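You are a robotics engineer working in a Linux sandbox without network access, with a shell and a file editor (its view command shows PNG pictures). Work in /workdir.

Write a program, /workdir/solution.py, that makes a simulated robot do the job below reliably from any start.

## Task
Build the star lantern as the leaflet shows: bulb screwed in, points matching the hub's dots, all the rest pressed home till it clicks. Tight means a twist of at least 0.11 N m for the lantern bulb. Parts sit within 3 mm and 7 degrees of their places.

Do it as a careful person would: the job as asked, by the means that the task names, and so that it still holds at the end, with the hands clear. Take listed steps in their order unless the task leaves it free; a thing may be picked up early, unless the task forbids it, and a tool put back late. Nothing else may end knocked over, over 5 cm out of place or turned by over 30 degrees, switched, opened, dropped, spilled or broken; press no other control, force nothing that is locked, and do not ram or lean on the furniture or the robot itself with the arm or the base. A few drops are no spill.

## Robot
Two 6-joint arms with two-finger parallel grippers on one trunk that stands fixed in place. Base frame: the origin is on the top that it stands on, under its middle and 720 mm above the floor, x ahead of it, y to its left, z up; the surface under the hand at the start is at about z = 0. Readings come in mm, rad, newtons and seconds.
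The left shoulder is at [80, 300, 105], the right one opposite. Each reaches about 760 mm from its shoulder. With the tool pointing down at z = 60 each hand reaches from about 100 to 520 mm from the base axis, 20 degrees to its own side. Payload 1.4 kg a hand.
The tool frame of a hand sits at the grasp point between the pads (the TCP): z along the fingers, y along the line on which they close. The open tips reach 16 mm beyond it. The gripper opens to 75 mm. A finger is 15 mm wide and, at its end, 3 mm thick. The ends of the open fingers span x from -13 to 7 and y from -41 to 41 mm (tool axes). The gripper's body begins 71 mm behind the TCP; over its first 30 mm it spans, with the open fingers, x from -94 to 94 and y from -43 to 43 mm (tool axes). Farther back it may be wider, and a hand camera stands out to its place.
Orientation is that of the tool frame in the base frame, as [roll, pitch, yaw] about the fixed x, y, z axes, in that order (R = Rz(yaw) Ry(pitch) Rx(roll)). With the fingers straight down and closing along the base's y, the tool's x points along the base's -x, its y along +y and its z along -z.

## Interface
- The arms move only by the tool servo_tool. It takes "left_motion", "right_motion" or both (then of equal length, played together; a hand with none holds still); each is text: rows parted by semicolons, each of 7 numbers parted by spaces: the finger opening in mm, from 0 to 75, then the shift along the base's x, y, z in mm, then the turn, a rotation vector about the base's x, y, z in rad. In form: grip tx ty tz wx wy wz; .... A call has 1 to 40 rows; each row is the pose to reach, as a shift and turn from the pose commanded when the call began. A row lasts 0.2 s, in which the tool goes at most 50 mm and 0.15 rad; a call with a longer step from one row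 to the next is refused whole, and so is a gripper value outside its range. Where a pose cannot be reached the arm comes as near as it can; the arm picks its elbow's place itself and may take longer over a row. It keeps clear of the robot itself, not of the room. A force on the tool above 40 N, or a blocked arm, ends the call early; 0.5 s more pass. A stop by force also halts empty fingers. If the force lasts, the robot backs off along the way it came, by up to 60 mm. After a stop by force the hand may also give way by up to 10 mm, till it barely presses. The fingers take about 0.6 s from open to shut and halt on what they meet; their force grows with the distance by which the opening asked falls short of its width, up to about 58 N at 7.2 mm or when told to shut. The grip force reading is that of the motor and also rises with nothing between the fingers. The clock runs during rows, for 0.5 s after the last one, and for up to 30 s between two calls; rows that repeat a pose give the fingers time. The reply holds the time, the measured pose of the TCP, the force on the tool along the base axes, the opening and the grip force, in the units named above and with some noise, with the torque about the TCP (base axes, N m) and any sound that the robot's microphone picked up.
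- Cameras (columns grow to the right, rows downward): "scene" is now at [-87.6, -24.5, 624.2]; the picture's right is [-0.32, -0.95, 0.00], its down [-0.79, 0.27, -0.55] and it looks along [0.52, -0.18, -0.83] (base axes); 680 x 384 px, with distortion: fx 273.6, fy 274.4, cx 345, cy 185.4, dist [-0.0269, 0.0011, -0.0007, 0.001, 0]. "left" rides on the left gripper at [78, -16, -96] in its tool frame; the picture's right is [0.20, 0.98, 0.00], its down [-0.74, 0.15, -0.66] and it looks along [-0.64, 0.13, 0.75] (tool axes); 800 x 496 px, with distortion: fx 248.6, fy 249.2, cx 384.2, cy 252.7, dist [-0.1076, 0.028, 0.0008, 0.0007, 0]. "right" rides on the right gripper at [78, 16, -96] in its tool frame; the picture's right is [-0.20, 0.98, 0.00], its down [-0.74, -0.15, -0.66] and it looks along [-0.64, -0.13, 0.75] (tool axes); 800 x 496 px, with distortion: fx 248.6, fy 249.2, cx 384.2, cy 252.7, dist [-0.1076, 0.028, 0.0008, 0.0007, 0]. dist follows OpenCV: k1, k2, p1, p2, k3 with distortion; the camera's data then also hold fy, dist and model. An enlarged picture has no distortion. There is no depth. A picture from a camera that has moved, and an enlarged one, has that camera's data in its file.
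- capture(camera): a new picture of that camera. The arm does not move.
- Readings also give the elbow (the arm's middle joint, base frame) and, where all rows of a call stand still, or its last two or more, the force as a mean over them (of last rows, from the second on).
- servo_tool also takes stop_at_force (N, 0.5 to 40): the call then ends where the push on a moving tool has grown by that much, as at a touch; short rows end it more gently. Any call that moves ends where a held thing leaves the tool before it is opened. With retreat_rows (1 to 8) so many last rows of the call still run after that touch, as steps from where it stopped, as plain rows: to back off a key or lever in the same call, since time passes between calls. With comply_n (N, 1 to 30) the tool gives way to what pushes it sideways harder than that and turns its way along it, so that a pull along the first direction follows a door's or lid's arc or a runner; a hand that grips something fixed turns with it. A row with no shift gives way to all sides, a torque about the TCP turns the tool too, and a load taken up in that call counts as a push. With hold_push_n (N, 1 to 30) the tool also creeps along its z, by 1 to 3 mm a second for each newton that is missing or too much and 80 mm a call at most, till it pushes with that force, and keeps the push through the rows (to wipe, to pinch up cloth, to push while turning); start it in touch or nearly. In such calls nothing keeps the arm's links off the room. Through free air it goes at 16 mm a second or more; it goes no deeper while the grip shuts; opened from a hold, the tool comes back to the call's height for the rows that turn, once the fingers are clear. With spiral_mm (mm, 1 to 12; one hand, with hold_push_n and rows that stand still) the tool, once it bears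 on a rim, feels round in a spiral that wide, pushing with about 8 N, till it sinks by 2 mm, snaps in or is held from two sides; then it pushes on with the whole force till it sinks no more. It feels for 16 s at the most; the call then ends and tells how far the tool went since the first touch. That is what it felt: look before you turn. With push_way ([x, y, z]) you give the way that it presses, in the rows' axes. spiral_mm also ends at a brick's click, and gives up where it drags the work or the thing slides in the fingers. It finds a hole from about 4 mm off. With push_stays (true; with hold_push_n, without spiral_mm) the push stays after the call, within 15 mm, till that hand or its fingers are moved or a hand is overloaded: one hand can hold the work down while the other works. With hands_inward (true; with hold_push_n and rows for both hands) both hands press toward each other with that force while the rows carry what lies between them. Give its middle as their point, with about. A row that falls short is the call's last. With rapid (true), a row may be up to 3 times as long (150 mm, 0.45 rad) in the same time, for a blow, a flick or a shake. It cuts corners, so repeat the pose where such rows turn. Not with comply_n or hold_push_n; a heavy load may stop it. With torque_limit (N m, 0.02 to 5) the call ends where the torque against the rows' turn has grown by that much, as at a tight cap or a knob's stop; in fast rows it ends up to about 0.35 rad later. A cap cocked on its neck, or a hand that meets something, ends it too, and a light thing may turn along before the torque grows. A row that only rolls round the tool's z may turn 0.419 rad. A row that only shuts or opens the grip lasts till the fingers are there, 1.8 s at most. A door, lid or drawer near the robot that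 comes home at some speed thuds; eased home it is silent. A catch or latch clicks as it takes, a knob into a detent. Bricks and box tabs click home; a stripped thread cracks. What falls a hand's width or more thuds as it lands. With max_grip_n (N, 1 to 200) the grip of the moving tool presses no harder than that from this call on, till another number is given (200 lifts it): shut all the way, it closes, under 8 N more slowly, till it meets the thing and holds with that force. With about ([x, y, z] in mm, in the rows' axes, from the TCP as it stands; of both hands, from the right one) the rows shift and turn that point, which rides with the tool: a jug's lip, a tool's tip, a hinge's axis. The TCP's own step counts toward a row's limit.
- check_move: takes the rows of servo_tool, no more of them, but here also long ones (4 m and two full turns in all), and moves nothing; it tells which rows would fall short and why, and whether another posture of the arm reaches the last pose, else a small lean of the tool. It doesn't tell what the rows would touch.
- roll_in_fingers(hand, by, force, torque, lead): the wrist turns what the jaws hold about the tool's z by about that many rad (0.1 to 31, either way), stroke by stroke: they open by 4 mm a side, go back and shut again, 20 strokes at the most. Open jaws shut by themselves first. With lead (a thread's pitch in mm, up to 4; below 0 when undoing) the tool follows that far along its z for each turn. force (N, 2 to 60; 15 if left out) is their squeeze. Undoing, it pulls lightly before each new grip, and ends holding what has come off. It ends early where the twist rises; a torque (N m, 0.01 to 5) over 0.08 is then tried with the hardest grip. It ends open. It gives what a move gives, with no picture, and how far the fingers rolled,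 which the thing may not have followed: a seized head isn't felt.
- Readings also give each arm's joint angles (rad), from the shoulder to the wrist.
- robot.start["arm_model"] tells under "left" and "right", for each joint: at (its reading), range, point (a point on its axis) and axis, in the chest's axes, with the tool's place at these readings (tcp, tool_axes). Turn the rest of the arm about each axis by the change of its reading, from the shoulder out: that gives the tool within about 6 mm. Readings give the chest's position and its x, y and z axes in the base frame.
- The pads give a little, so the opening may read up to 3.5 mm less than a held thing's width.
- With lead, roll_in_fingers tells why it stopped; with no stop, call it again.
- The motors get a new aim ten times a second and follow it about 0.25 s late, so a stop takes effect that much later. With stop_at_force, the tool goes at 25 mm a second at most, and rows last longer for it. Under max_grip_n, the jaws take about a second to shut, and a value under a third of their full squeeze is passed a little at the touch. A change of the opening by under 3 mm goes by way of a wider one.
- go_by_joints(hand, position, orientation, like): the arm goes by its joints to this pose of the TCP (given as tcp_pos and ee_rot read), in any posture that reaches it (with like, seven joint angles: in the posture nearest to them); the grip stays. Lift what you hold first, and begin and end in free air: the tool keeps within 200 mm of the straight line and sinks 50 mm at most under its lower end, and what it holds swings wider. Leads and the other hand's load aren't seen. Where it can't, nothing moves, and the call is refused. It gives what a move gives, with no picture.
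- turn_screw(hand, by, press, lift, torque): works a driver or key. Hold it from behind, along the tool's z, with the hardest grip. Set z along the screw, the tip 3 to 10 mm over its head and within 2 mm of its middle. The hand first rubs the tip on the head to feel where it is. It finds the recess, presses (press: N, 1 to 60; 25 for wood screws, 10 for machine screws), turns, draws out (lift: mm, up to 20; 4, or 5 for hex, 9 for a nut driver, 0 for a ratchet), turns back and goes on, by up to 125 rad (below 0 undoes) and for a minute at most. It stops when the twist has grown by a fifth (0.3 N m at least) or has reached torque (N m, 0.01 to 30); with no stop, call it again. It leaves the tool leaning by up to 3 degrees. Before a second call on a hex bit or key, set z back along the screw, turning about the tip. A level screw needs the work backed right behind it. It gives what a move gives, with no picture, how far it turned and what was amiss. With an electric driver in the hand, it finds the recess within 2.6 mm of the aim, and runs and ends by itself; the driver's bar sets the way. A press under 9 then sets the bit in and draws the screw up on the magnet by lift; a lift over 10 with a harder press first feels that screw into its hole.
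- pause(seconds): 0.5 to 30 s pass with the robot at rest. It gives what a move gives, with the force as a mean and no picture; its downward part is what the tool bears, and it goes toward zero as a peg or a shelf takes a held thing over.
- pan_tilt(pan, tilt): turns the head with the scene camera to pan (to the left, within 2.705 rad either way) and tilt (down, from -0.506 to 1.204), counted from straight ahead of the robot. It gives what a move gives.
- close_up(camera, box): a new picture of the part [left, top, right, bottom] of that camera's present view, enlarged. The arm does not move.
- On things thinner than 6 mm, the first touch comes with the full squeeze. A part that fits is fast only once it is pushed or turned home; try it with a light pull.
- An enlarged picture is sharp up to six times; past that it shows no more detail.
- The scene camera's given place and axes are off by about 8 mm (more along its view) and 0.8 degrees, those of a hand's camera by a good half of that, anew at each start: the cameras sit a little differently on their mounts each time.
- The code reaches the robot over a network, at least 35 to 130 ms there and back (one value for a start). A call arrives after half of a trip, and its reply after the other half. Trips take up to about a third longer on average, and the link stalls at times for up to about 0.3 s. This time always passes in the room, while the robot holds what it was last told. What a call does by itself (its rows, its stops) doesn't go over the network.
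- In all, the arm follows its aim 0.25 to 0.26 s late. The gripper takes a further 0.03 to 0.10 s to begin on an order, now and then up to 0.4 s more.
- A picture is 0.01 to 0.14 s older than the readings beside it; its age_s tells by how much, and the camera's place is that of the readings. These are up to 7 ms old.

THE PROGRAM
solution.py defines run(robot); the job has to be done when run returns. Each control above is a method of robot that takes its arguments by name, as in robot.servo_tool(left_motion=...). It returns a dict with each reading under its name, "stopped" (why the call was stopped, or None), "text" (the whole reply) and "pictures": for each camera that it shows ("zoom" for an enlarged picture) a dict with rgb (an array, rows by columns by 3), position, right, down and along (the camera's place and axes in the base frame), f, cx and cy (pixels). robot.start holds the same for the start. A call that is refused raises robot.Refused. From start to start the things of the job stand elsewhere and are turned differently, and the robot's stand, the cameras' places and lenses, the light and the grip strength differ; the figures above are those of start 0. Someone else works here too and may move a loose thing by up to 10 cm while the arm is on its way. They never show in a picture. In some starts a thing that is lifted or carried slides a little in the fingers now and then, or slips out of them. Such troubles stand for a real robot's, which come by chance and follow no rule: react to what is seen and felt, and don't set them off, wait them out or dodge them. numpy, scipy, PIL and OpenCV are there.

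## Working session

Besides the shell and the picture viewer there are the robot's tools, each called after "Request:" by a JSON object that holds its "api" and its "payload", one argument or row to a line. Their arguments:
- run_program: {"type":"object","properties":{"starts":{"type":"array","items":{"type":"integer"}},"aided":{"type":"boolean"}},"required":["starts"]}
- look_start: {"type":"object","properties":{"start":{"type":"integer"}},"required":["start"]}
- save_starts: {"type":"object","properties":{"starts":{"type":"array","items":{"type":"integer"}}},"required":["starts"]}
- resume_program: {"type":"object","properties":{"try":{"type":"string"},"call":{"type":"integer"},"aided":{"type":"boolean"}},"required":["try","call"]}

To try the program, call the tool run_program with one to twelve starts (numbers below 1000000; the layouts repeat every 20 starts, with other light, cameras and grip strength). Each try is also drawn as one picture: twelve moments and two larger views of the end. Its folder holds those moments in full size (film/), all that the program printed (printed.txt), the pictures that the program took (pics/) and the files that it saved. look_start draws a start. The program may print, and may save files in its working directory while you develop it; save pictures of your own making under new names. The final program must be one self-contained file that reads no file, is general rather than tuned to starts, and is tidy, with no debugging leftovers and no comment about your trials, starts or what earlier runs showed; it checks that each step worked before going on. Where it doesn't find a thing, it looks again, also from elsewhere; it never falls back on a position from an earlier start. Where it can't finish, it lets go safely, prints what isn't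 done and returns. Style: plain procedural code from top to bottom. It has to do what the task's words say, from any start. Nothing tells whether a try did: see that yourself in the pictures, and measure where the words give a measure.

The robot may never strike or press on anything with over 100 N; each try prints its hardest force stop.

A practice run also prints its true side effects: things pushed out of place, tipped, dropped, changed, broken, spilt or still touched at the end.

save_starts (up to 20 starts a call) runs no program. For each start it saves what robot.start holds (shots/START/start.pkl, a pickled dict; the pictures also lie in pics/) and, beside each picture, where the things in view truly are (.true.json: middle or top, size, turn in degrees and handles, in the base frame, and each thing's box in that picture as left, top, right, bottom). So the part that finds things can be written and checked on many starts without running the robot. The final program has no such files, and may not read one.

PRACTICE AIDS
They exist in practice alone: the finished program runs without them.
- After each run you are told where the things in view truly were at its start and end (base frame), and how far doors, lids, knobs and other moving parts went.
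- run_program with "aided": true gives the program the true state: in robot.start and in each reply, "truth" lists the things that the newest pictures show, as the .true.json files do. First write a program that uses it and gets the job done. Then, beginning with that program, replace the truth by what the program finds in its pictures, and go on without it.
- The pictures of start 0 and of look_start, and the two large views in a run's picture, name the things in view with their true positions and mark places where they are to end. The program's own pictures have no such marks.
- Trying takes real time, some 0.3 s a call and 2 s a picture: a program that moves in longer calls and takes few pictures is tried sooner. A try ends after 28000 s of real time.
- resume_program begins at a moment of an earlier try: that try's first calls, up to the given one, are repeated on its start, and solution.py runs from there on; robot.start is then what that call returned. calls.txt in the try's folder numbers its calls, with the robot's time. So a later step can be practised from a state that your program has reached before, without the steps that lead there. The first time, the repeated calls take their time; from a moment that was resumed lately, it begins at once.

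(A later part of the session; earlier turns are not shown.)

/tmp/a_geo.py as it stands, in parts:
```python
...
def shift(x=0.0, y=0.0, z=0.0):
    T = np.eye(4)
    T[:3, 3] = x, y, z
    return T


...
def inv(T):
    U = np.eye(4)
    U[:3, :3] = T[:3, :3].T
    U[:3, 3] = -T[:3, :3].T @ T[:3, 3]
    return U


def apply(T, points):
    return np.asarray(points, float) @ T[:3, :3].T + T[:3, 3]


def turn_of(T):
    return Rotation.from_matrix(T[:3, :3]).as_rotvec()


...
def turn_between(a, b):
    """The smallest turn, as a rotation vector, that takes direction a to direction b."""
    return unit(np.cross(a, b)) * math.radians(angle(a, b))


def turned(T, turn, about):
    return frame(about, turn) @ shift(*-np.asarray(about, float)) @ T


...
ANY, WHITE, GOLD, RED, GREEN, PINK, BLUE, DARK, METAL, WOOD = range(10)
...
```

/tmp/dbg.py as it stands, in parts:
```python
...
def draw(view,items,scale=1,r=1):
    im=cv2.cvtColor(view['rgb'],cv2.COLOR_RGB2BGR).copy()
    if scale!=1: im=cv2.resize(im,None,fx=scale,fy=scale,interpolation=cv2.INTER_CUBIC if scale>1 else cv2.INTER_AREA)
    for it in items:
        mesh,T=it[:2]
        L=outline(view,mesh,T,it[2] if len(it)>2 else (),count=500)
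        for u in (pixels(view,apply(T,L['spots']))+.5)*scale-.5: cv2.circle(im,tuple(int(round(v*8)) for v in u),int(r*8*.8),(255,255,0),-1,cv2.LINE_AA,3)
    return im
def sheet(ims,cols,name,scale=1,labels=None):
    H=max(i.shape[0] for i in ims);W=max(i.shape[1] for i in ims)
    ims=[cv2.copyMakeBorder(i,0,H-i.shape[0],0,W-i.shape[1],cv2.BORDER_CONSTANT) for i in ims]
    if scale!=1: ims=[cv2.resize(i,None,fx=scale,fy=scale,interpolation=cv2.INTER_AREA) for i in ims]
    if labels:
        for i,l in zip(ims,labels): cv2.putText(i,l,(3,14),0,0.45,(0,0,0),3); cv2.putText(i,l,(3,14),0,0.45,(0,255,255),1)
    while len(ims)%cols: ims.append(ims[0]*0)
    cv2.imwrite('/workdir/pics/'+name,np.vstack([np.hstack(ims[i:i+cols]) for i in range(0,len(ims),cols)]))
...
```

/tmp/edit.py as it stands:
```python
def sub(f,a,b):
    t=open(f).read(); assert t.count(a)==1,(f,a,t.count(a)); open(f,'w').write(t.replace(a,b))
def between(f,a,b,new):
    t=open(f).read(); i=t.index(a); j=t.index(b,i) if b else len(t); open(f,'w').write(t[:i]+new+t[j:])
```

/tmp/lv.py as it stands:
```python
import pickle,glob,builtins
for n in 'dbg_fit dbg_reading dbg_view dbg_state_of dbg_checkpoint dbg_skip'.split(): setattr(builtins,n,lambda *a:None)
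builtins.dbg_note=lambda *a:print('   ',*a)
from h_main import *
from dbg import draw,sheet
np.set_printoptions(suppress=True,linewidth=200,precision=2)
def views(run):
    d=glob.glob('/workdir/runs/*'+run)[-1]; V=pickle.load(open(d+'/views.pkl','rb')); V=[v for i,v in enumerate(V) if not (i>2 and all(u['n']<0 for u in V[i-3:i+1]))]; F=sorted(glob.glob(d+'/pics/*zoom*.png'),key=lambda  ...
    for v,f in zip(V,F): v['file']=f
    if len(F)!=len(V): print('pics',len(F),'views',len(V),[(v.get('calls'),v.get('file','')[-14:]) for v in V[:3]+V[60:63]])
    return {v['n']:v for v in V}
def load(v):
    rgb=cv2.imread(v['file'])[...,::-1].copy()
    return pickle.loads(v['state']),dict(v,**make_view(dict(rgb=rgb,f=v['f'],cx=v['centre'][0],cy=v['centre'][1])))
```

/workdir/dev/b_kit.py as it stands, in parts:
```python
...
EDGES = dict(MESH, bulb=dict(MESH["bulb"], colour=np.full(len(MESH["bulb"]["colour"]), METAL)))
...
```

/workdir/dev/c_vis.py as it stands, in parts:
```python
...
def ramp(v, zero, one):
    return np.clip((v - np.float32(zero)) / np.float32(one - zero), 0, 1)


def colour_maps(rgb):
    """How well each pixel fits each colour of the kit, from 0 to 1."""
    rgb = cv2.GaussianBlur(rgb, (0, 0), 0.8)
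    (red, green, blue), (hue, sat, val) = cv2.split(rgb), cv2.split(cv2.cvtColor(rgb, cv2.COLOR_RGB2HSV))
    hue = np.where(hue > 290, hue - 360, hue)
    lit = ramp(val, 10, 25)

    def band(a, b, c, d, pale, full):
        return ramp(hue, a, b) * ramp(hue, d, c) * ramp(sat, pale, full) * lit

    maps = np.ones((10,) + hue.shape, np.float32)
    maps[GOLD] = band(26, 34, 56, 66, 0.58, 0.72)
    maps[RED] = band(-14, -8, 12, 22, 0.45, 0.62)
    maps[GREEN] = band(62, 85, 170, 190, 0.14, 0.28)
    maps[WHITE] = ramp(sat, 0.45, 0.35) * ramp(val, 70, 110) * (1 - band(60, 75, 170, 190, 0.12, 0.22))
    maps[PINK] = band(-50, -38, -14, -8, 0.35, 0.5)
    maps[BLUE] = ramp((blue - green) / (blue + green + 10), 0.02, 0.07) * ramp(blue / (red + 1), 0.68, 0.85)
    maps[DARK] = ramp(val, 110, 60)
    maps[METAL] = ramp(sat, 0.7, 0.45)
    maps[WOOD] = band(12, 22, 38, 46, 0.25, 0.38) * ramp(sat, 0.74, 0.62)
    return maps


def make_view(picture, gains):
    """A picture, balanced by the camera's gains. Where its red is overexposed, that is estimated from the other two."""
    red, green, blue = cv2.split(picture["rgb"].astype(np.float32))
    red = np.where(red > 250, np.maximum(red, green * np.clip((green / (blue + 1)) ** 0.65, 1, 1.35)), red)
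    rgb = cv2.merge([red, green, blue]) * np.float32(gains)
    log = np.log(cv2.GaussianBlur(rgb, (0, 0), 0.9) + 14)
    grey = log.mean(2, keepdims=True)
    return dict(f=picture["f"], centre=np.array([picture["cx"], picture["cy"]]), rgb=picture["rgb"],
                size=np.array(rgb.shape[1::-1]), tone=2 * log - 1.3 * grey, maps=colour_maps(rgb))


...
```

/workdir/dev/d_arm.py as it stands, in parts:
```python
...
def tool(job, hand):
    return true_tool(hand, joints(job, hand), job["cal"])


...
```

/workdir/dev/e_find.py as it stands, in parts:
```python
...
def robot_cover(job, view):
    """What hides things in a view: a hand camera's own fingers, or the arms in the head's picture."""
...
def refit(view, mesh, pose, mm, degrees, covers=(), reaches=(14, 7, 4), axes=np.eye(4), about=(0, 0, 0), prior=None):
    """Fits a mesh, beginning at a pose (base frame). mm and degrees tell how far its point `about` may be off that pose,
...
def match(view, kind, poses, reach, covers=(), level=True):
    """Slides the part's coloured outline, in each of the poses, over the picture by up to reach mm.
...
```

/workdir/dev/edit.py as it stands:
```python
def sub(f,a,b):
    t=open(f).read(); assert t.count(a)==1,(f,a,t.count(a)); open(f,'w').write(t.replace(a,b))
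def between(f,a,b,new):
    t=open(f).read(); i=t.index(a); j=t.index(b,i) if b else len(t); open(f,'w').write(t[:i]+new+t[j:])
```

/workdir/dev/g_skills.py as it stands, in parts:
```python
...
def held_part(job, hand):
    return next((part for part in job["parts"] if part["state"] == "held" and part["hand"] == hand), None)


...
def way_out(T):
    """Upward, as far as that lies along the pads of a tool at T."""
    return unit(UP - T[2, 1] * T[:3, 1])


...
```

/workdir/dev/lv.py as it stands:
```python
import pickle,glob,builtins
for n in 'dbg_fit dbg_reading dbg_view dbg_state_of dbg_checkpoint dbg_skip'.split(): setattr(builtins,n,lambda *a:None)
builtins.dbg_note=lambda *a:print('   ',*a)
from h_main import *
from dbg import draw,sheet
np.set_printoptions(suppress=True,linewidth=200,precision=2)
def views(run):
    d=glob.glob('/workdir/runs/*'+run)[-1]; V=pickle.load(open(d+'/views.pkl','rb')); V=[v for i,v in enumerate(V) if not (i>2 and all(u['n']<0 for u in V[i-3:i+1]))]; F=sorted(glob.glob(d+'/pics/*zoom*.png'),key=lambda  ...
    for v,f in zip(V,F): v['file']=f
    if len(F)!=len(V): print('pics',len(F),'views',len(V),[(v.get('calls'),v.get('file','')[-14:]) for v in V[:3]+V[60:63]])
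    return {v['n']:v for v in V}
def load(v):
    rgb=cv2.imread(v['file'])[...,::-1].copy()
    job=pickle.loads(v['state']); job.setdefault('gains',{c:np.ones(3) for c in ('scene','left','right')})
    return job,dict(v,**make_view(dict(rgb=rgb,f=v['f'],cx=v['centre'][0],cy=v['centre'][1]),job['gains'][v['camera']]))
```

```bash
cd /workdir/dev; cat dbg.py | head -40; ./r <<'EOF'
from lv import *
V=views('030_start100')
job,view=load(V[138])
part=held_part(job,'left'); T=tool(job,'left'); old=T@part['pose']; at=apply(old,part['centre']); mesh=EDGES[part['kind']]
covers=robot_cover(job,view); axes = turned(T, turn_between(T[:3, 2], -way_out(T)), at)
guesses = [turned(old, T[:3, 1] * a, at) for a in np.radians(np.arange(-36,37,4))]
for s,g in match(view,part['kind'],guesses,15,covers,level=False)[:8]:
    prior = shift(*(at - apply(g, part["centre"]))) @ g
    slid,q,_=refit(view, mesh, g, (1, 0.5, 4), (1.2, 6, 1.2), covers, (24, 12, 6, 4), axes, part["centre"], prior)
    f=lambda P:(apply(inv(T)@P,part['centre'])-apply(inv(T),at),np.degrees(turn_of(inv(T)@P@inv(part['pose']))))
    print('%.2f'%s,*f(g),'-> %.2f'%q,*f(slid), '%.2f'%match(view,part['kind'],[slid],1,covers,level=False)[0][0])
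job,view=load(V[139]); 
for xy in ((505,90),(500,130),(480,150),(450,200),(420,300),(400,380)): print(xy,view['rgb'][xy[1],xy[0]],view['maps'][GOLD][xy[1],xy[0]])
EOF
```

```text
from c_vis import *
def draw(view,items,scale=1,r=1):
    im=cv2.cvtColor(view['rgb'],cv2.COLOR_RGB2BGR).copy()
    if scale!=1: im=cv2.resize(im,None,fx=scale,fy=scale,interpolation=cv2.INTER_CUBIC if scale>1 else cv2.INTER_AREA)
    for it in items:
        mesh,T=it[:2]
        L=outline(view,mesh,T,it[2] if len(it)>2 else (),count=500)
        for u in (pixels(view,apply(T,L['spots']))+.5)*scale-.5: cv2.circle(im,tuple(int(round(v*8)) for v in u),int(r*8*.8),(255,255,0),-1,cv2.LINE_AA,3)
    return im
def sheet(ims,cols,name,scale=1,labels=None):
    H=max(i.shape[0] for i in ims);W=max(i.shape[1] for i in ims)
    ims=[cv2.copyMakeBorder(i,0,H-i.shape[0],0,W-i.shape[1],cv2.BORDER_CONSTANT) for i in ims]
    if scale!=1: ims=[cv2.resize(i,None,fx=scale,fy=scale,interpolation=cv2.INTER_AREA) for i in ims]
    if labels:
        for i,l in zip(ims,labels): cv2.putText(i,l,(3,14),0,0.45,(0,0,0),3); cv2.putText(i,l,(3,14),0,0.45,(0,255,255),1)
    while len(ims)%cols: ims.append(ims[0]*0)
    cv2.imwrite('/workdir/pics/'+name,np.vstack([np.hstack(ims[i:i+cols]) for i in range(0,len(ims),cols)]))
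def coarse(view,mesh,T,scale=.25,rng=150):
    lab=paint(view,mesh,T,scale); ys,xs=np.nonzero(lab)
    if not len(ys): return T,0
    P=int(rng*scale); sc=0
    for c in np.unique(lab):
        if c==0 or c in(DARK,METAL): continue
        m=cv2.resize(view['maps'][c],lab.shape[::-1],interpolation=cv2.INTER_AREA)
        t=(lab==c).astype(np.float32); ring=(cv2.dilate((lab>0).astype(np.uint8),np.ones((7,7)))>0)&(lab==0)
        sc=sc+cv2.matchTemplate(cv2.copyMakeBorder(m,P,P,P,P,cv2.BORDER_CONSTANT),t-ring*np.float32(t.sum()/(lab>0).sum()),cv2.TM_CCORR)
    y,x=np.unravel_index(sc.argmax(),sc.shape); d=np.array([x-P,y-P])/scale
    c=apply(T,mesh['points']).mean(0); n=c+np.r_[d*c[2]/view['f'],0]
    return frame(turn=turn_between(c,n))@T,sc.max()/(lab>0).sum()
def shapefit(views,Ts,mk,p,fixed=(),reaches=(14,10,7,5,4,4),sig=2.0):
    keys=[k for k in p if k not in fixed]; p=dict(p); p0=dict(p); n=len(keys); Ts=list(Ts); T0=list(Ts)
    for reach in reaches:
        cache={}
        data=[]
        for v,T in zip(views,Ts):
            c=v.get('arg')
            if c not in cache:
                f=(lambda q:mk(q)) if c is None else (lambda q:mk(q,c))
                mesh=f(p); cache[c]=mesh,np.stack([(f(dict(p,**{k:p[k]+.01}))['points']-mesh['points'])/.01 for k in keys],-1)
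            mesh,dV=cache[c]
0.66 [-1.63  0.38 -0.91] [  0. -36.  -0.] -> 0.37 [ 0.9  -0.17  1.95] [ -1.51 -24.15  -0.21] 0.64
0.64 [-2.09 -1.48 -0.86] [  0. -32.  -0.] -> 0.30 [ 0.43 -0.17 -0.82] [  0.16 -30.62  -0.33] 0.64
0.63 [-2.09 -1.48 -0.86] [  0. -24.  -0.] -> 0.29 [-0.86  0.02 -0.61] [ -1.52 -28.14  -0.97] 0.65
0.63 [-2.09 -1.48 -0.86] [  0. -28.  -0.] -> 0.32 [ 0.71 -0.5  -2.44] [ -0.58 -28.06  -0.31] 0.63
0.63 [-0.46 -1.85  0.06] [  0. -20.  -0.] -> 0.41 [ 0.66 -0.33  1.79] [ -1.28 -16.3   -0.74] 0.63
0.62 [-0.46 -1.85  0.06] [  0. -16.  -0.] -> 0.41 [ 0.7  -0.34  1.76] [ -1.39 -16.24  -0.7 ] 0.63
0.62 [ 1.18 -2.23  0.97] [  0. -12.  -0.] -> 0.41 [ 0.71 -0.35  1.74] [ -1.42 -16.21  -0.69] 0.63
0.62 [ 1.18 -2.23  0.97] [ 0. -8. -0.] -> 0.41 [ 0.71 -0.35  1.75] [ -1.42 -16.19  -0.7 ] 0.63
(505, 90) [245 230 143] 0.0
(500, 130) [244 225 134] 0.0
(480, 150) [241 215 109] 0.060551506
(450, 200) [232 187  56] 1.0
(420, 300) [213 171  37] 1.0
(400, 380) [144 110  28] 1.0
```

```bash
cd /workdir/dev; ./r <<'EOF'
from edit import *
sub('c_vis.py','''    maps[GOLD] = band(26, 34, 56, 66, 0.58, 0.72)
''','''    maps[GOLD] = np.maximum(band(26, 34, 56, 66, 0.58, 0.72), band(38, 43, 58, 66, 0.24, 0.34) * ramp(val, 150, 190))
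''')
sub('c_vis.py','''np.maximum(red, green * np.clip((green / (blue + 1)) ** 0.65, 1, 1.35)), red)''','''np.maximum(red, 1.3 * green - 0.3 * blue), red)''')
EOF
./r <<'EOF'
from lv import *
V=views('030_start100')
ims=[]
for n in (138,139):
  job,view=load(V[n])
  part=held_part(job,'left'); T=tool(job,'left')
  if n==138: p0=part['pose']
  part['pose']=p0
  old=T@part['pose']; at=apply(old,part['centre']); mesh=EDGES[part['kind']]
  covers=robot_cover(job,view); axes = turned(T, turn_between(T[:3, 2], -way_out(T)), at)
  guesses = [turned(old, T[:3, 1] * a, at) for a in np.radians(np.arange(-36,37,4))]
  F={}
  for s,g in match(view,part['kind'],guesses,15,covers,level=False)[:9]:
    prior = shift(*(at - apply(g, part["centre"]))) @ g
    slid,q,_=refit(view, mesh, g, (1, 0.5, 4), (1.2, 6, 1.2), covers, (24, 12, 6, 4), axes, part["centre"], prior)
    f=lambda P:(apply(inv(T)@P,part['centre'])-apply(inv(T),at),np.degrees(turn_of(inv(T)@P@inv(part['pose']))))
    print('%.2f'%s,*f(g),'-> %.2f'%q,*f(slid), '%.2f'%match(view,part['kind'],[slid],1,covers,level=False)[0][0])
    F[round(f(slid)[1][1]/4)]=q,slid
  for q,slid in sorted(F.values(),key=lambda x:-x[0])[:2]: ims.append(draw(view,[(mesh,inv(view['pose'])@slid)],1.5)[:,250:950])
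sheet(ims,4,'a.png',.65)
EOF
```

```text
0.66 [-1.63  0.38 -0.91] [  0. -36.  -0.] -> 0.37 [ 0.9  -0.17  1.95] [ -1.51 -24.15  -0.21] 0.64
0.64 [-2.09 -1.48 -0.86] [  0. -32.  -0.] -> 0.30 [ 0.43 -0.17 -0.83] [  0.17 -30.64  -0.33] 0.64
0.63 [-2.09 -1.48 -0.86] [  0. -24.  -0.] -> 0.29 [-0.84  0.03 -0.61] [ -1.51 -28.03  -1.  ] 0.65
0.63 [-2.09 -1.48 -0.86] [  0. -28.  -0.] -> 0.32 [ 0.7  -0.52 -2.48] [ -0.57 -28.14  -0.3 ] 0.63
0.63 [-0.46 -1.85  0.06] [  0. -20.  -0.] -> 0.41 [ 0.67 -0.33  1.77] [ -1.3  -16.29  -0.73] 0.63
0.62 [-0.46 -1.85  0.06] [  0. -16.  -0.] -> 0.41 [ 0.7  -0.34  1.76] [ -1.39 -16.24  -0.71] 0.63
0.62 [ 1.18 -2.23  0.97] [  0. -12.  -0.] -> 0.41 [ 0.71 -0.35  1.72] [ -1.4  -16.22  -0.71] 0.63
0.62 [ 1.18 -2.23  0.97] [ 0. -8. -0.] -> 0.41 [ 0.71 -0.35  1.75] [ -1.42 -16.19  -0.7 ] 0.63
0.60 [ 2.81 -2.6   1.88] [-0. -4. -0.] -> 0.39 [ 1.24 -0.17  2.58] [ -1.9  -12.43  -1.03] 0.63
0.77 [ 1.18 -2.23  0.97] [  0. -12.  -0.] -> 0.38 [ 1.11 -0.33  1.46] [ -3.97 -15.97  -1.26] 0.80
0.77 [ 1.18 -2.23  0.97] [  0. -16.  -0.] -> 0.43 [ 1.71 -0.3   2.2 ] [ -2.63 -20.98  -0.26] 0.78
0.76 [ 1.18 -2.23  0.97] [  0. -20.  -0.] -> 0.43 [ 1.7  -0.29  2.25] [ -2.64 -21.02  -0.25] 0.78
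0.75 [ 1.63 -0.38  0.91] [  0. -24.  -0.] -> 0.43 [ 1.7  -0.29  2.24] [ -2.56 -21.    -0.3 ] 0.78
0.75 [ 0. -0. -0.] [  0. -28.  -0.] -> 0.43 [ 1.67 -0.28  2.32] [ -2.59 -21.13  -0.26] 0.78
0.75 [ 1.63 -0.38  0.91] [  0. -32.   0.] -> 0.43 [ 1.64 -0.31  2.3 ] [ -2.51 -21.22  -0.25] 0.79
0.75 [ 1.18 -2.23  0.97] [ 0. -8. -0.] -> 0.44 [ 0.87 -0.4   1.65] [ -1.41 -16.13  -0.74] 0.79
0.74 [ 0. -0.  0.] [  0. -36.  -0.] -> 0.43 [ 1.6  -0.27  2.44] [ -2.55 -21.38  -0.23] 0.79
0.71 [-0.92 -3.7   0.11] [ 0. -4. -0.] -> 0.35 [ 0.68 -0.59 -0.22] [ -0.28 -11.65  -1.71] 0.78
```

View /workdir/pics/a.png

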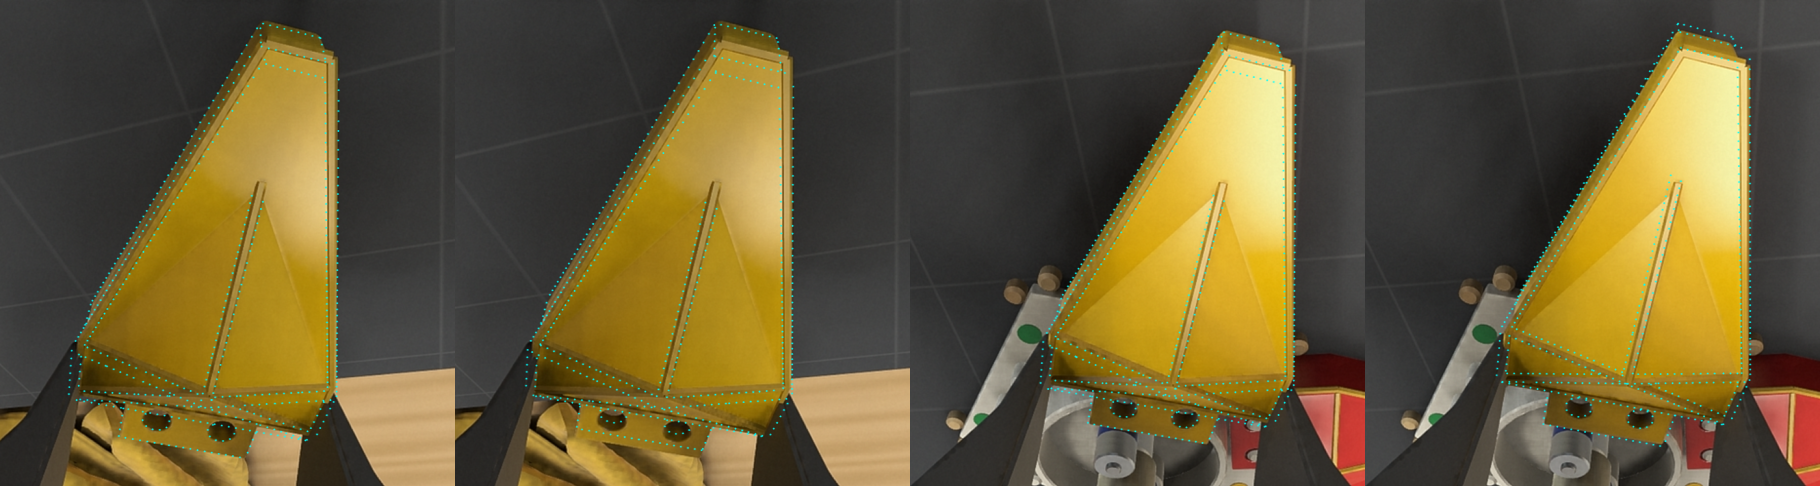

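```bash
cd /workdir/dev; wc -l *.py | tail -40; cat a_geo.py b_kit.py
```

```text
     4 edit.py
   346 f_plan.py
    20 fit_arm.py
    23 fit_fing.py
     9 fit_hub.py
    19 fit_parts.py
   367 g2_mount.py
   385 g_skills.py
   127 h_main.py
    88 hooks.py
    15 lv.py
    11 m.py
    10 mont.py
    16 ov.py
    25 sf.py
    56 shapes.py
    14 t1.py
    23 t_bal.py
    35 t_bal2.py
    35 t_cov.py
    36 t_err.py
    49 t_err2.py
    22 t_find.py
    23 t_fing.py
    24 t_light.py
    10 t_maps.py
    16 t_move.py
    27 t_ortho.py
    35 t_plan.py
    15 t_seat.py
    32 t_shape.py
    18 t_tas.py
     7 truth.py
     6 x1.py
    28 x2.py
    42 x3.py
   111 x4.py
    40 xl.py
    60 xlib.py
  3640 total
import functools
import math

import cv2
import numpy as np
from scipy.spatial.transform import Rotation

cv2.setNumThreads(1)


# ---------------------------------------------------------------- frames (4 x 4, mm and rad)

UP = np.array([0.0, 0.0, 1.0])


def frame(place=(0, 0, 0), turn=(0, 0, 0)):
    T = np.eye(4)
    T[:3, :3] = Rotation.from_rotvec(np.array(turn, float)).as_matrix()
    T[:3, 3] = place
    return T


def shift(x=0.0, y=0.0, z=0.0):
    T = np.eye(4)
    T[:3, 3] = x, y, z
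    return T


def spin(axis, degrees):
    i, j = {"x": (1, 2), "y": (2, 0), "z": (0, 1)}[axis]
    c, s = math.cos(math.radians(degrees)), math.sin(math.radians(degrees))
    T = np.eye(4)
    T[i, i], T[i, j], T[j, i], T[j, j] = c, -s, s, c
    return T


def inv(T):
    U = np.eye(4)
    U[:3, :3] = T[:3, :3].T
    U[:3, 3] = -T[:3, :3].T @ T[:3, 3]
    return U


def apply(T, points):
    return np.asarray(points, float) @ T[:3, :3].T + T[:3, 3]


def turn_of(T):
    return Rotation.from_matrix(T[:3, :3]).as_rotvec()


def norm(v):
    return float(np.linalg.norm(v))


def unit(v):
    return v / (np.linalg.norm(v, axis=-1, keepdims=True) + 1e-12)


def angle(a, b):
    return math.degrees(math.acos(np.clip(unit(np.asarray(a, float)) @ unit(np.asarray(b, float)), -1, 1)))


def yaw_of(T):
    return math.degrees(math.atan2(T[1, 0], T[0, 0]))


def wrap(degrees, period=360.0):
    return (degrees + period / 2) % period - period / 2


def turn_between(a, b):
    """The smallest turn, as a rotation vector, that takes direction a to direction b."""
    return unit(np.cross(a, b)) * math.radians(angle(a, b))


def turned(T, turn, about):
    return frame(about, turn) @ shift(*-np.asarray(about, float)) @ T


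# ---------------------------------------------------------------- meshes

ANY, WHITE, GOLD, RED, GREEN, PINK, BLUE, DARK, METAL, WOOD = range(10)


def loft(rings, colours, sharp=None):
    """Quads between rings of equal length. The rings run anticlockwise about the way in which the outer skin goes."""
    rings = np.array(rings, float)
    m, n = rings.shape[:2]
    index = np.arange(m * n).reshape(m, n)
    ahead = np.roll(index, -1, 1)
    quads = np.stack([index[:-1], ahead[:-1], ahead[1:], index[1:]], -1).reshape(-1, 4)
    face = np.arange((m - 1) * n).reshape(m - 1, n)
    across = np.stack([index[1:-1], ahead[1:-1], face[1:], face[:-1]], -1).reshape(-1, 4)
    along = np.stack([index[1:], index[:-1], face, np.roll(face, 1, 1)], -1).reshape(-1, 4)
    creases = np.isin(np.repeat(np.arange(1, m - 1), n), range(m) if sharp is None else sharp)
    return dict(points=rings.reshape(-1, 3), quads=quads, colour=np.repeat(np.broadcast_to(colours, m - 1), n),
                edges=np.vstack([across, along]), crease=np.r_[creases, np.full(len(along), n <= 6)])


def lathe(profile, colours, sharp=None, n=24, at=np.eye(4)):
    a = np.arange(n) * 2 * np.pi / n
    return loft([apply(at, np.c_[r * np.cos(a), r * np.sin(a), np.full(n, z)]) for r, z in profile], colours, sharp)


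def level(outline, z):
    return np.c_[outline, np.full(len(outline), z)]


def prism(outline, low, high, colour, sharp=None):
    middle = np.broadcast_to(np.mean(outline, 0), np.shape(outline))
    return loft([level(middle, low), level(outline, low), level(outline, high), level(middle, high)], colour, sharp)


def oblong(x0, x1, half):
    return np.array([[x0, -half], [x1, -half], [x1, half], [x0, half]], float)


def disc(x, y, z, r, colour, around):
    return lathe([(r + 0.3, z + 0.02), (r, z + 0.03), (0, z + 0.04)], [around, colour], n=12, at=shift(x, y))


def wire(a, b, r, colour):
    a, b = np.array(a, float), np.array(b, float)
    at = frame(a, turn_between([0, 0, 1], b - a))
    return lathe([(r, z) for z in np.linspace(0, norm(b - a), 2 + int(abs(b[2] - a[2]) / 3))], colour, [], 8, at)


def moved(mesh, T):
    return dict(mesh, points=apply(T, mesh["points"]))


def join(*pieces):
    points, quads, edges, p, q = [], [], [], 0, 0
    for piece in pieces:
        points.append(piece["points"])
        quads.append(piece["quads"] + p)
        edges.append(piece["edges"] + [p, p, q, q])
        p, q = p + len(piece["points"]), q + len(piece["quads"])
    return dict(points=np.vstack(points), quads=np.vstack(quads), edges=np.vstack(edges),
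                colour=np.concatenate([piece["colour"] for piece in pieces]),
                crease=np.concatenate([piece["crease"] for piece in pieces]))


from a_geo import *
# ---------------------------------------------------------------- the kit
# The hub's frame lies under its middle on the board, x toward the red side. A point's frame lies under the middle of
# its broad end, x toward its tip. A tassel's and the loop's lie under the square hole, x away from the star.

BOARD_TOP, BOARD_GREY = 9.0, np.array([69.0, 64.0, 61.0])
FAR_WALL, SIDE_WALL = 372.0, 640.0
LEAFLET, SHIRT = (174.0, -524.0, -98.0), (178.0, -30.0, 175.0)  # behind the board: near edge, right end, left end
SIDE_COLOURS = (RED, GOLD, GREEN, GREEN, GOLD)


def hub_mesh():
    corners = np.radians(36 + 72 * np.arange(5))
    pieces = [prism(61.8 * np.c_[np.cos(corners), np.sin(corners)], 0.7, 5, WHITE),
              lathe([(32, 5), (32, 19.6), (29, 19.6), (29, 5)], WHITE, n=32),
              lathe([(7, 5), (7, 18.3), (5.7, 18.3), (5.7, 5)], METAL, n=16)]
    for s in (-1, 1):
        pieces.append(lathe([(8.7, 5), (8.7, 14.9), (6.3, 14.9), (6.3, 5)], WHITE, n=20, at=shift(y=18.5 * s)))
        for k, colour in enumerate(SIDE_COLOURS):
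            pieces.append(moved(disc(45, 22.5 * s, 5.3, 3.55, colour, WHITE), spin("z", 72 * k)))
            pieces.append(lathe([(3, 5), (3, 11.9), (2, 12.8), (0, 12.8)], WHITE, [2], 10, spin("z", 72 * k) @ shift(41.5, 8 * s)))
    return join(*pieces)


def point_mesh(colour):
    rim = np.array([[0, -27], [13.5, -27], [73.7, -4.9], [73.7, 4.9], [13.5, 27], [0, 27]], float)
    trim = level(rim + 0.36 * np.array([[-1, -1], [0, -1], [1, -1], [1, 1], [0, 1], [-1, 1]]), 15.75)
    apex, ridge = [14, 0, 25.2], [54, 0, 16]
    roof = loft(np.linspace(level(np.array([rim[0], rim[1], ridge[:2], rim[4], rim[5]]), 15.6), np.tile([14, 0, 24.7], (5, 1)), 5), colour)
    roof["crease"][:] = False
    pieces = [prism(rim, 0.1, 15.6, colour, [1]), prism(oblong(-17.5, 0, 16.15), 5.3, 10.85, colour), roof]
    pieces += [disc(-9.4, y, 10.85, 3.3, DARK, colour) for y in (-8, 8)]
    pieces += [wire(trim[k], trim[k - 1], 1, GOLD) for k in range(6)]
    pieces += [wire(trim[k], apex, 1, GOLD) for k in (0, 1, 4, 5)] + [wire(apex, ridge, 1, GOLD)]
    if colour != GOLD:
        pieces.append(loft([level(oblong(64 - half, 64 + half, half), z) for half, z in ((2.5, 15.6), (2.5, 20.6), (1.6, 21.6), (0, 21.6))],
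                           GOLD, [2]))
    return join(*pieces)


def eye_mesh():
    outer, inner = oblong(-6.85, 6.85, 6.85), oblong(-2.8, 2.8, 2.8)
    between = (outer + inner) / 2
    return loft([level(between, 0.4), level(outer, 0.4), level(outer, 9.5), level(inner, 9.5), level(inner, 0.4),
                 level(between, 0.4)], GOLD)


TASSEL_AXIS = shift(z=-4.3) @ spin("y", 90)


def tassel_mesh():
    body = [(0, 14), (4, 14), (6.9, 16), (6.9, 23.3), (6.2, 23.3), (6.2, 26.8), (6, 26.8), (9.8, 37.9), (12.4, 65), (0, 65)]
    return join(eye_mesh(), prism(oblong(6.85, 17.8, 1.85), 1.2, 4.2, GOLD, []),
                lathe(body, [PINK] * 3 + [GOLD] * 3 + [PINK] * 3, [3, 6, 8], 16, TASSEL_AXIS))


def loop_mesh():
    hoop = [(10, 0.8), (12.1, 0.8), (12.1, 3.7), (8.4, 3.7), (8.4, 0.8), (10, 0.8)]
    return join(eye_mesh(), lathe(hoop, GOLD, at=shift(17.5)))


def finger_mesh(gap):
    """Both fingers in the tool's frame, up to where they meet the gripper's body."""
    pieces = []
    for s in (1, -1):
        rings = []
        for z, back, front, thick, inset in ((-58, -75, 8.5, 27, 3), (-40, -51, 8.4, 16.9, 1.6), (-12, -26.5, 7.6, 6.3, 0),
                                             (15, -6.2, 7, 2.2, 0), (16, -4.2, 5, 1.9, 0)):
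            section = (np.array([[back, inset], [front, inset], [front, thick], [back, inset + 1.5]]) + [0, gap / 2 + 0.2]) * [1, s]
            rings.append(level(section[::s], z))
        pieces.append(loft(rings + [np.tile(rings[-1].mean(0), (4, 1))], DARK))
        pieces[-1]["crease"][:] = False
    return join(*pieces)


def board_mesh():
    """The board with the pins round the hub, its cups and its posts, in the hub's frame."""
    pieces = [prism(oblong(-158, 162, 380), -BOARD_TOP, 0, DARK)]
    for k in range(5):
        pieces += [lathe([(3.1, 0), (3.1, 4.8), (0, 4.8)], WOOD, n=8, at=spin("z", 72 * k) @ shift(53.5, y)) for y in (-32, 32)]
    pieces += [lathe([(10, 0), (10, high), (0, high)], WOOD, n=12, at=shift(110, y)) for y, high in ((-190, 12), (-255, 8), (-320, 8))]
    pieces += [moved(prism(oblong(-6, 6, 6), 0, 19, WOOD), shift(-70, y)) for y in (-200, -265)]
    pieces.append(moved(prism(oblong(-17, 17, 6), 0, 15, WOOD), shift(-107, -330)))
    return join(*pieces)


def leaflet_mesh():
    near, right, left = LEAFLET
    ys = np.linspace(left, right, 9)
    section = np.c_[np.repeat([0, 2], len(ys)), np.r_[ys, ys[::-1]]]
    return loft([level(section + [near + 0.36 * z, 0], z) for z in np.linspace(25, 266, 7)], WHITE)


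HUB, BOARD, LEAFLET_SHEET = hub_mesh(), board_mesh(), leaflet_mesh()
MESH = {
    "hub": HUB,
    "bulb": lathe([(0, 0), (2.9, 0), (5, 1.7), (5, 10), (6, 10), (9, 11.8), (9, 25.9), (7.5, 31), (4, 34), (0, 34)],
                  [METAL] * 3 + [WHITE] * 6, [3, 8]),
    "battery": lathe([(0, 0), (5.5, 0), (6, 0.6), (6, 19.6), (6, 27.65), (5.5, 28.3), (2.2, 28.3), (2.2, 29.5), (0, 29.5)],
                     [BLUE] * 3 + [METAL] * 5, [3, 4, 5]),
    "red point": point_mesh(RED),
    "yellow point": point_mesh(GOLD),
    "green point": point_mesh(GREEN),
    "ring": lathe([(40, 0.6), (49.2, 0.6), (49.2, 2.4), (35.6, 2.4), (35.6, 19.4), (32.2, 19.4), (32.2, 0.6), (40, 0.6)],
                  GOLD, [2, 4, 5], 32),
    "dome": join(lathe([(0, 0), (39, 0), (39, 27.2), (36.9, 33.6), (27, 40), (16, 44), (0, 45)], WHITE, [], 32),
                 lathe([(8.7, 43), (8.7, 55.4), (4.7, 59.5), (0, 59.5)], RED, [], 16)),
    "tassel": tassel_mesh(),
    "loop": loop_mesh(),
}
# For fitting edges; those of the bulb's glass are often in deep shade.
EDGES = dict(MESH, bulb=dict(MESH["bulb"], colour=np.full(len(MESH["bulb"]["colour"]), METAL)))
MIDDLE = {kind: (mesh["points"].min(0) + mesh["points"].max(0)) / 2 for kind, mesh in MESH.items()}
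RADIUS = {kind: np.linalg.norm(mesh["points"] - MIDDLE[kind], axis=1).max() for kind, mesh in MESH.items()}
ROUND = ("bulb", "battery", "ring", "dome")


def point_seat(side):
    return spin("z", 72 * side) @ shift(50.8)


# The leaflet's steps in their order, each with its seat in the hub's frame.
STEPS = [("bulb", shift(z=10.5)), ("battery", shift(0, -18.5, 5)), ("battery", shift(0, 18.5, 5)),
         ("red point", point_seat(0)), ("yellow point", point_seat(1)), ("yellow point", point_seat(4)),
         ("green point", point_seat(2)), ("green point", point_seat(3)), ("ring", shift(z=13)), ("dome", shift(z=16.3)),
         ("tassel", point_seat(2) @ shift(64, 0, 16)), ("tassel", point_seat(3) @ shift(64, 0, 16)),
         ("loop", point_seat(0) @ shift(64, 0, 16))]


def resting(kind, attitude):
    """The pose of a part that lies so turned on the level z = 0, with its middle over the origin."""
    x, y, _ = apply(attitude, MIDDLE[kind])
    return shift(-x, -y, -apply(attitude, MESH[kind]["points"])[:, 2].min()) @ attitude


def ways_to_lie(kind):
    """The poses in which a part may be found: for each attitude a list of them, every 20 degrees round."""
    attitudes = [np.eye(4)]
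    if kind == "tassel":
        attitudes = [spin("y", -5) @ spin("x", roll) for roll in (0, 70, -70, 180)] + [spin("y", 90)]
    elif kind in ("bulb", "battery"):
        attitudes.append(spin("y", 90))
    return [[resting(kind, spin("z", yaw) @ attitude) for yaw in (range(0, 360, 20) if kind not in ROUND or attitude[2, 2] < 0.5 else [0])]
            for attitude in attitudes]
```

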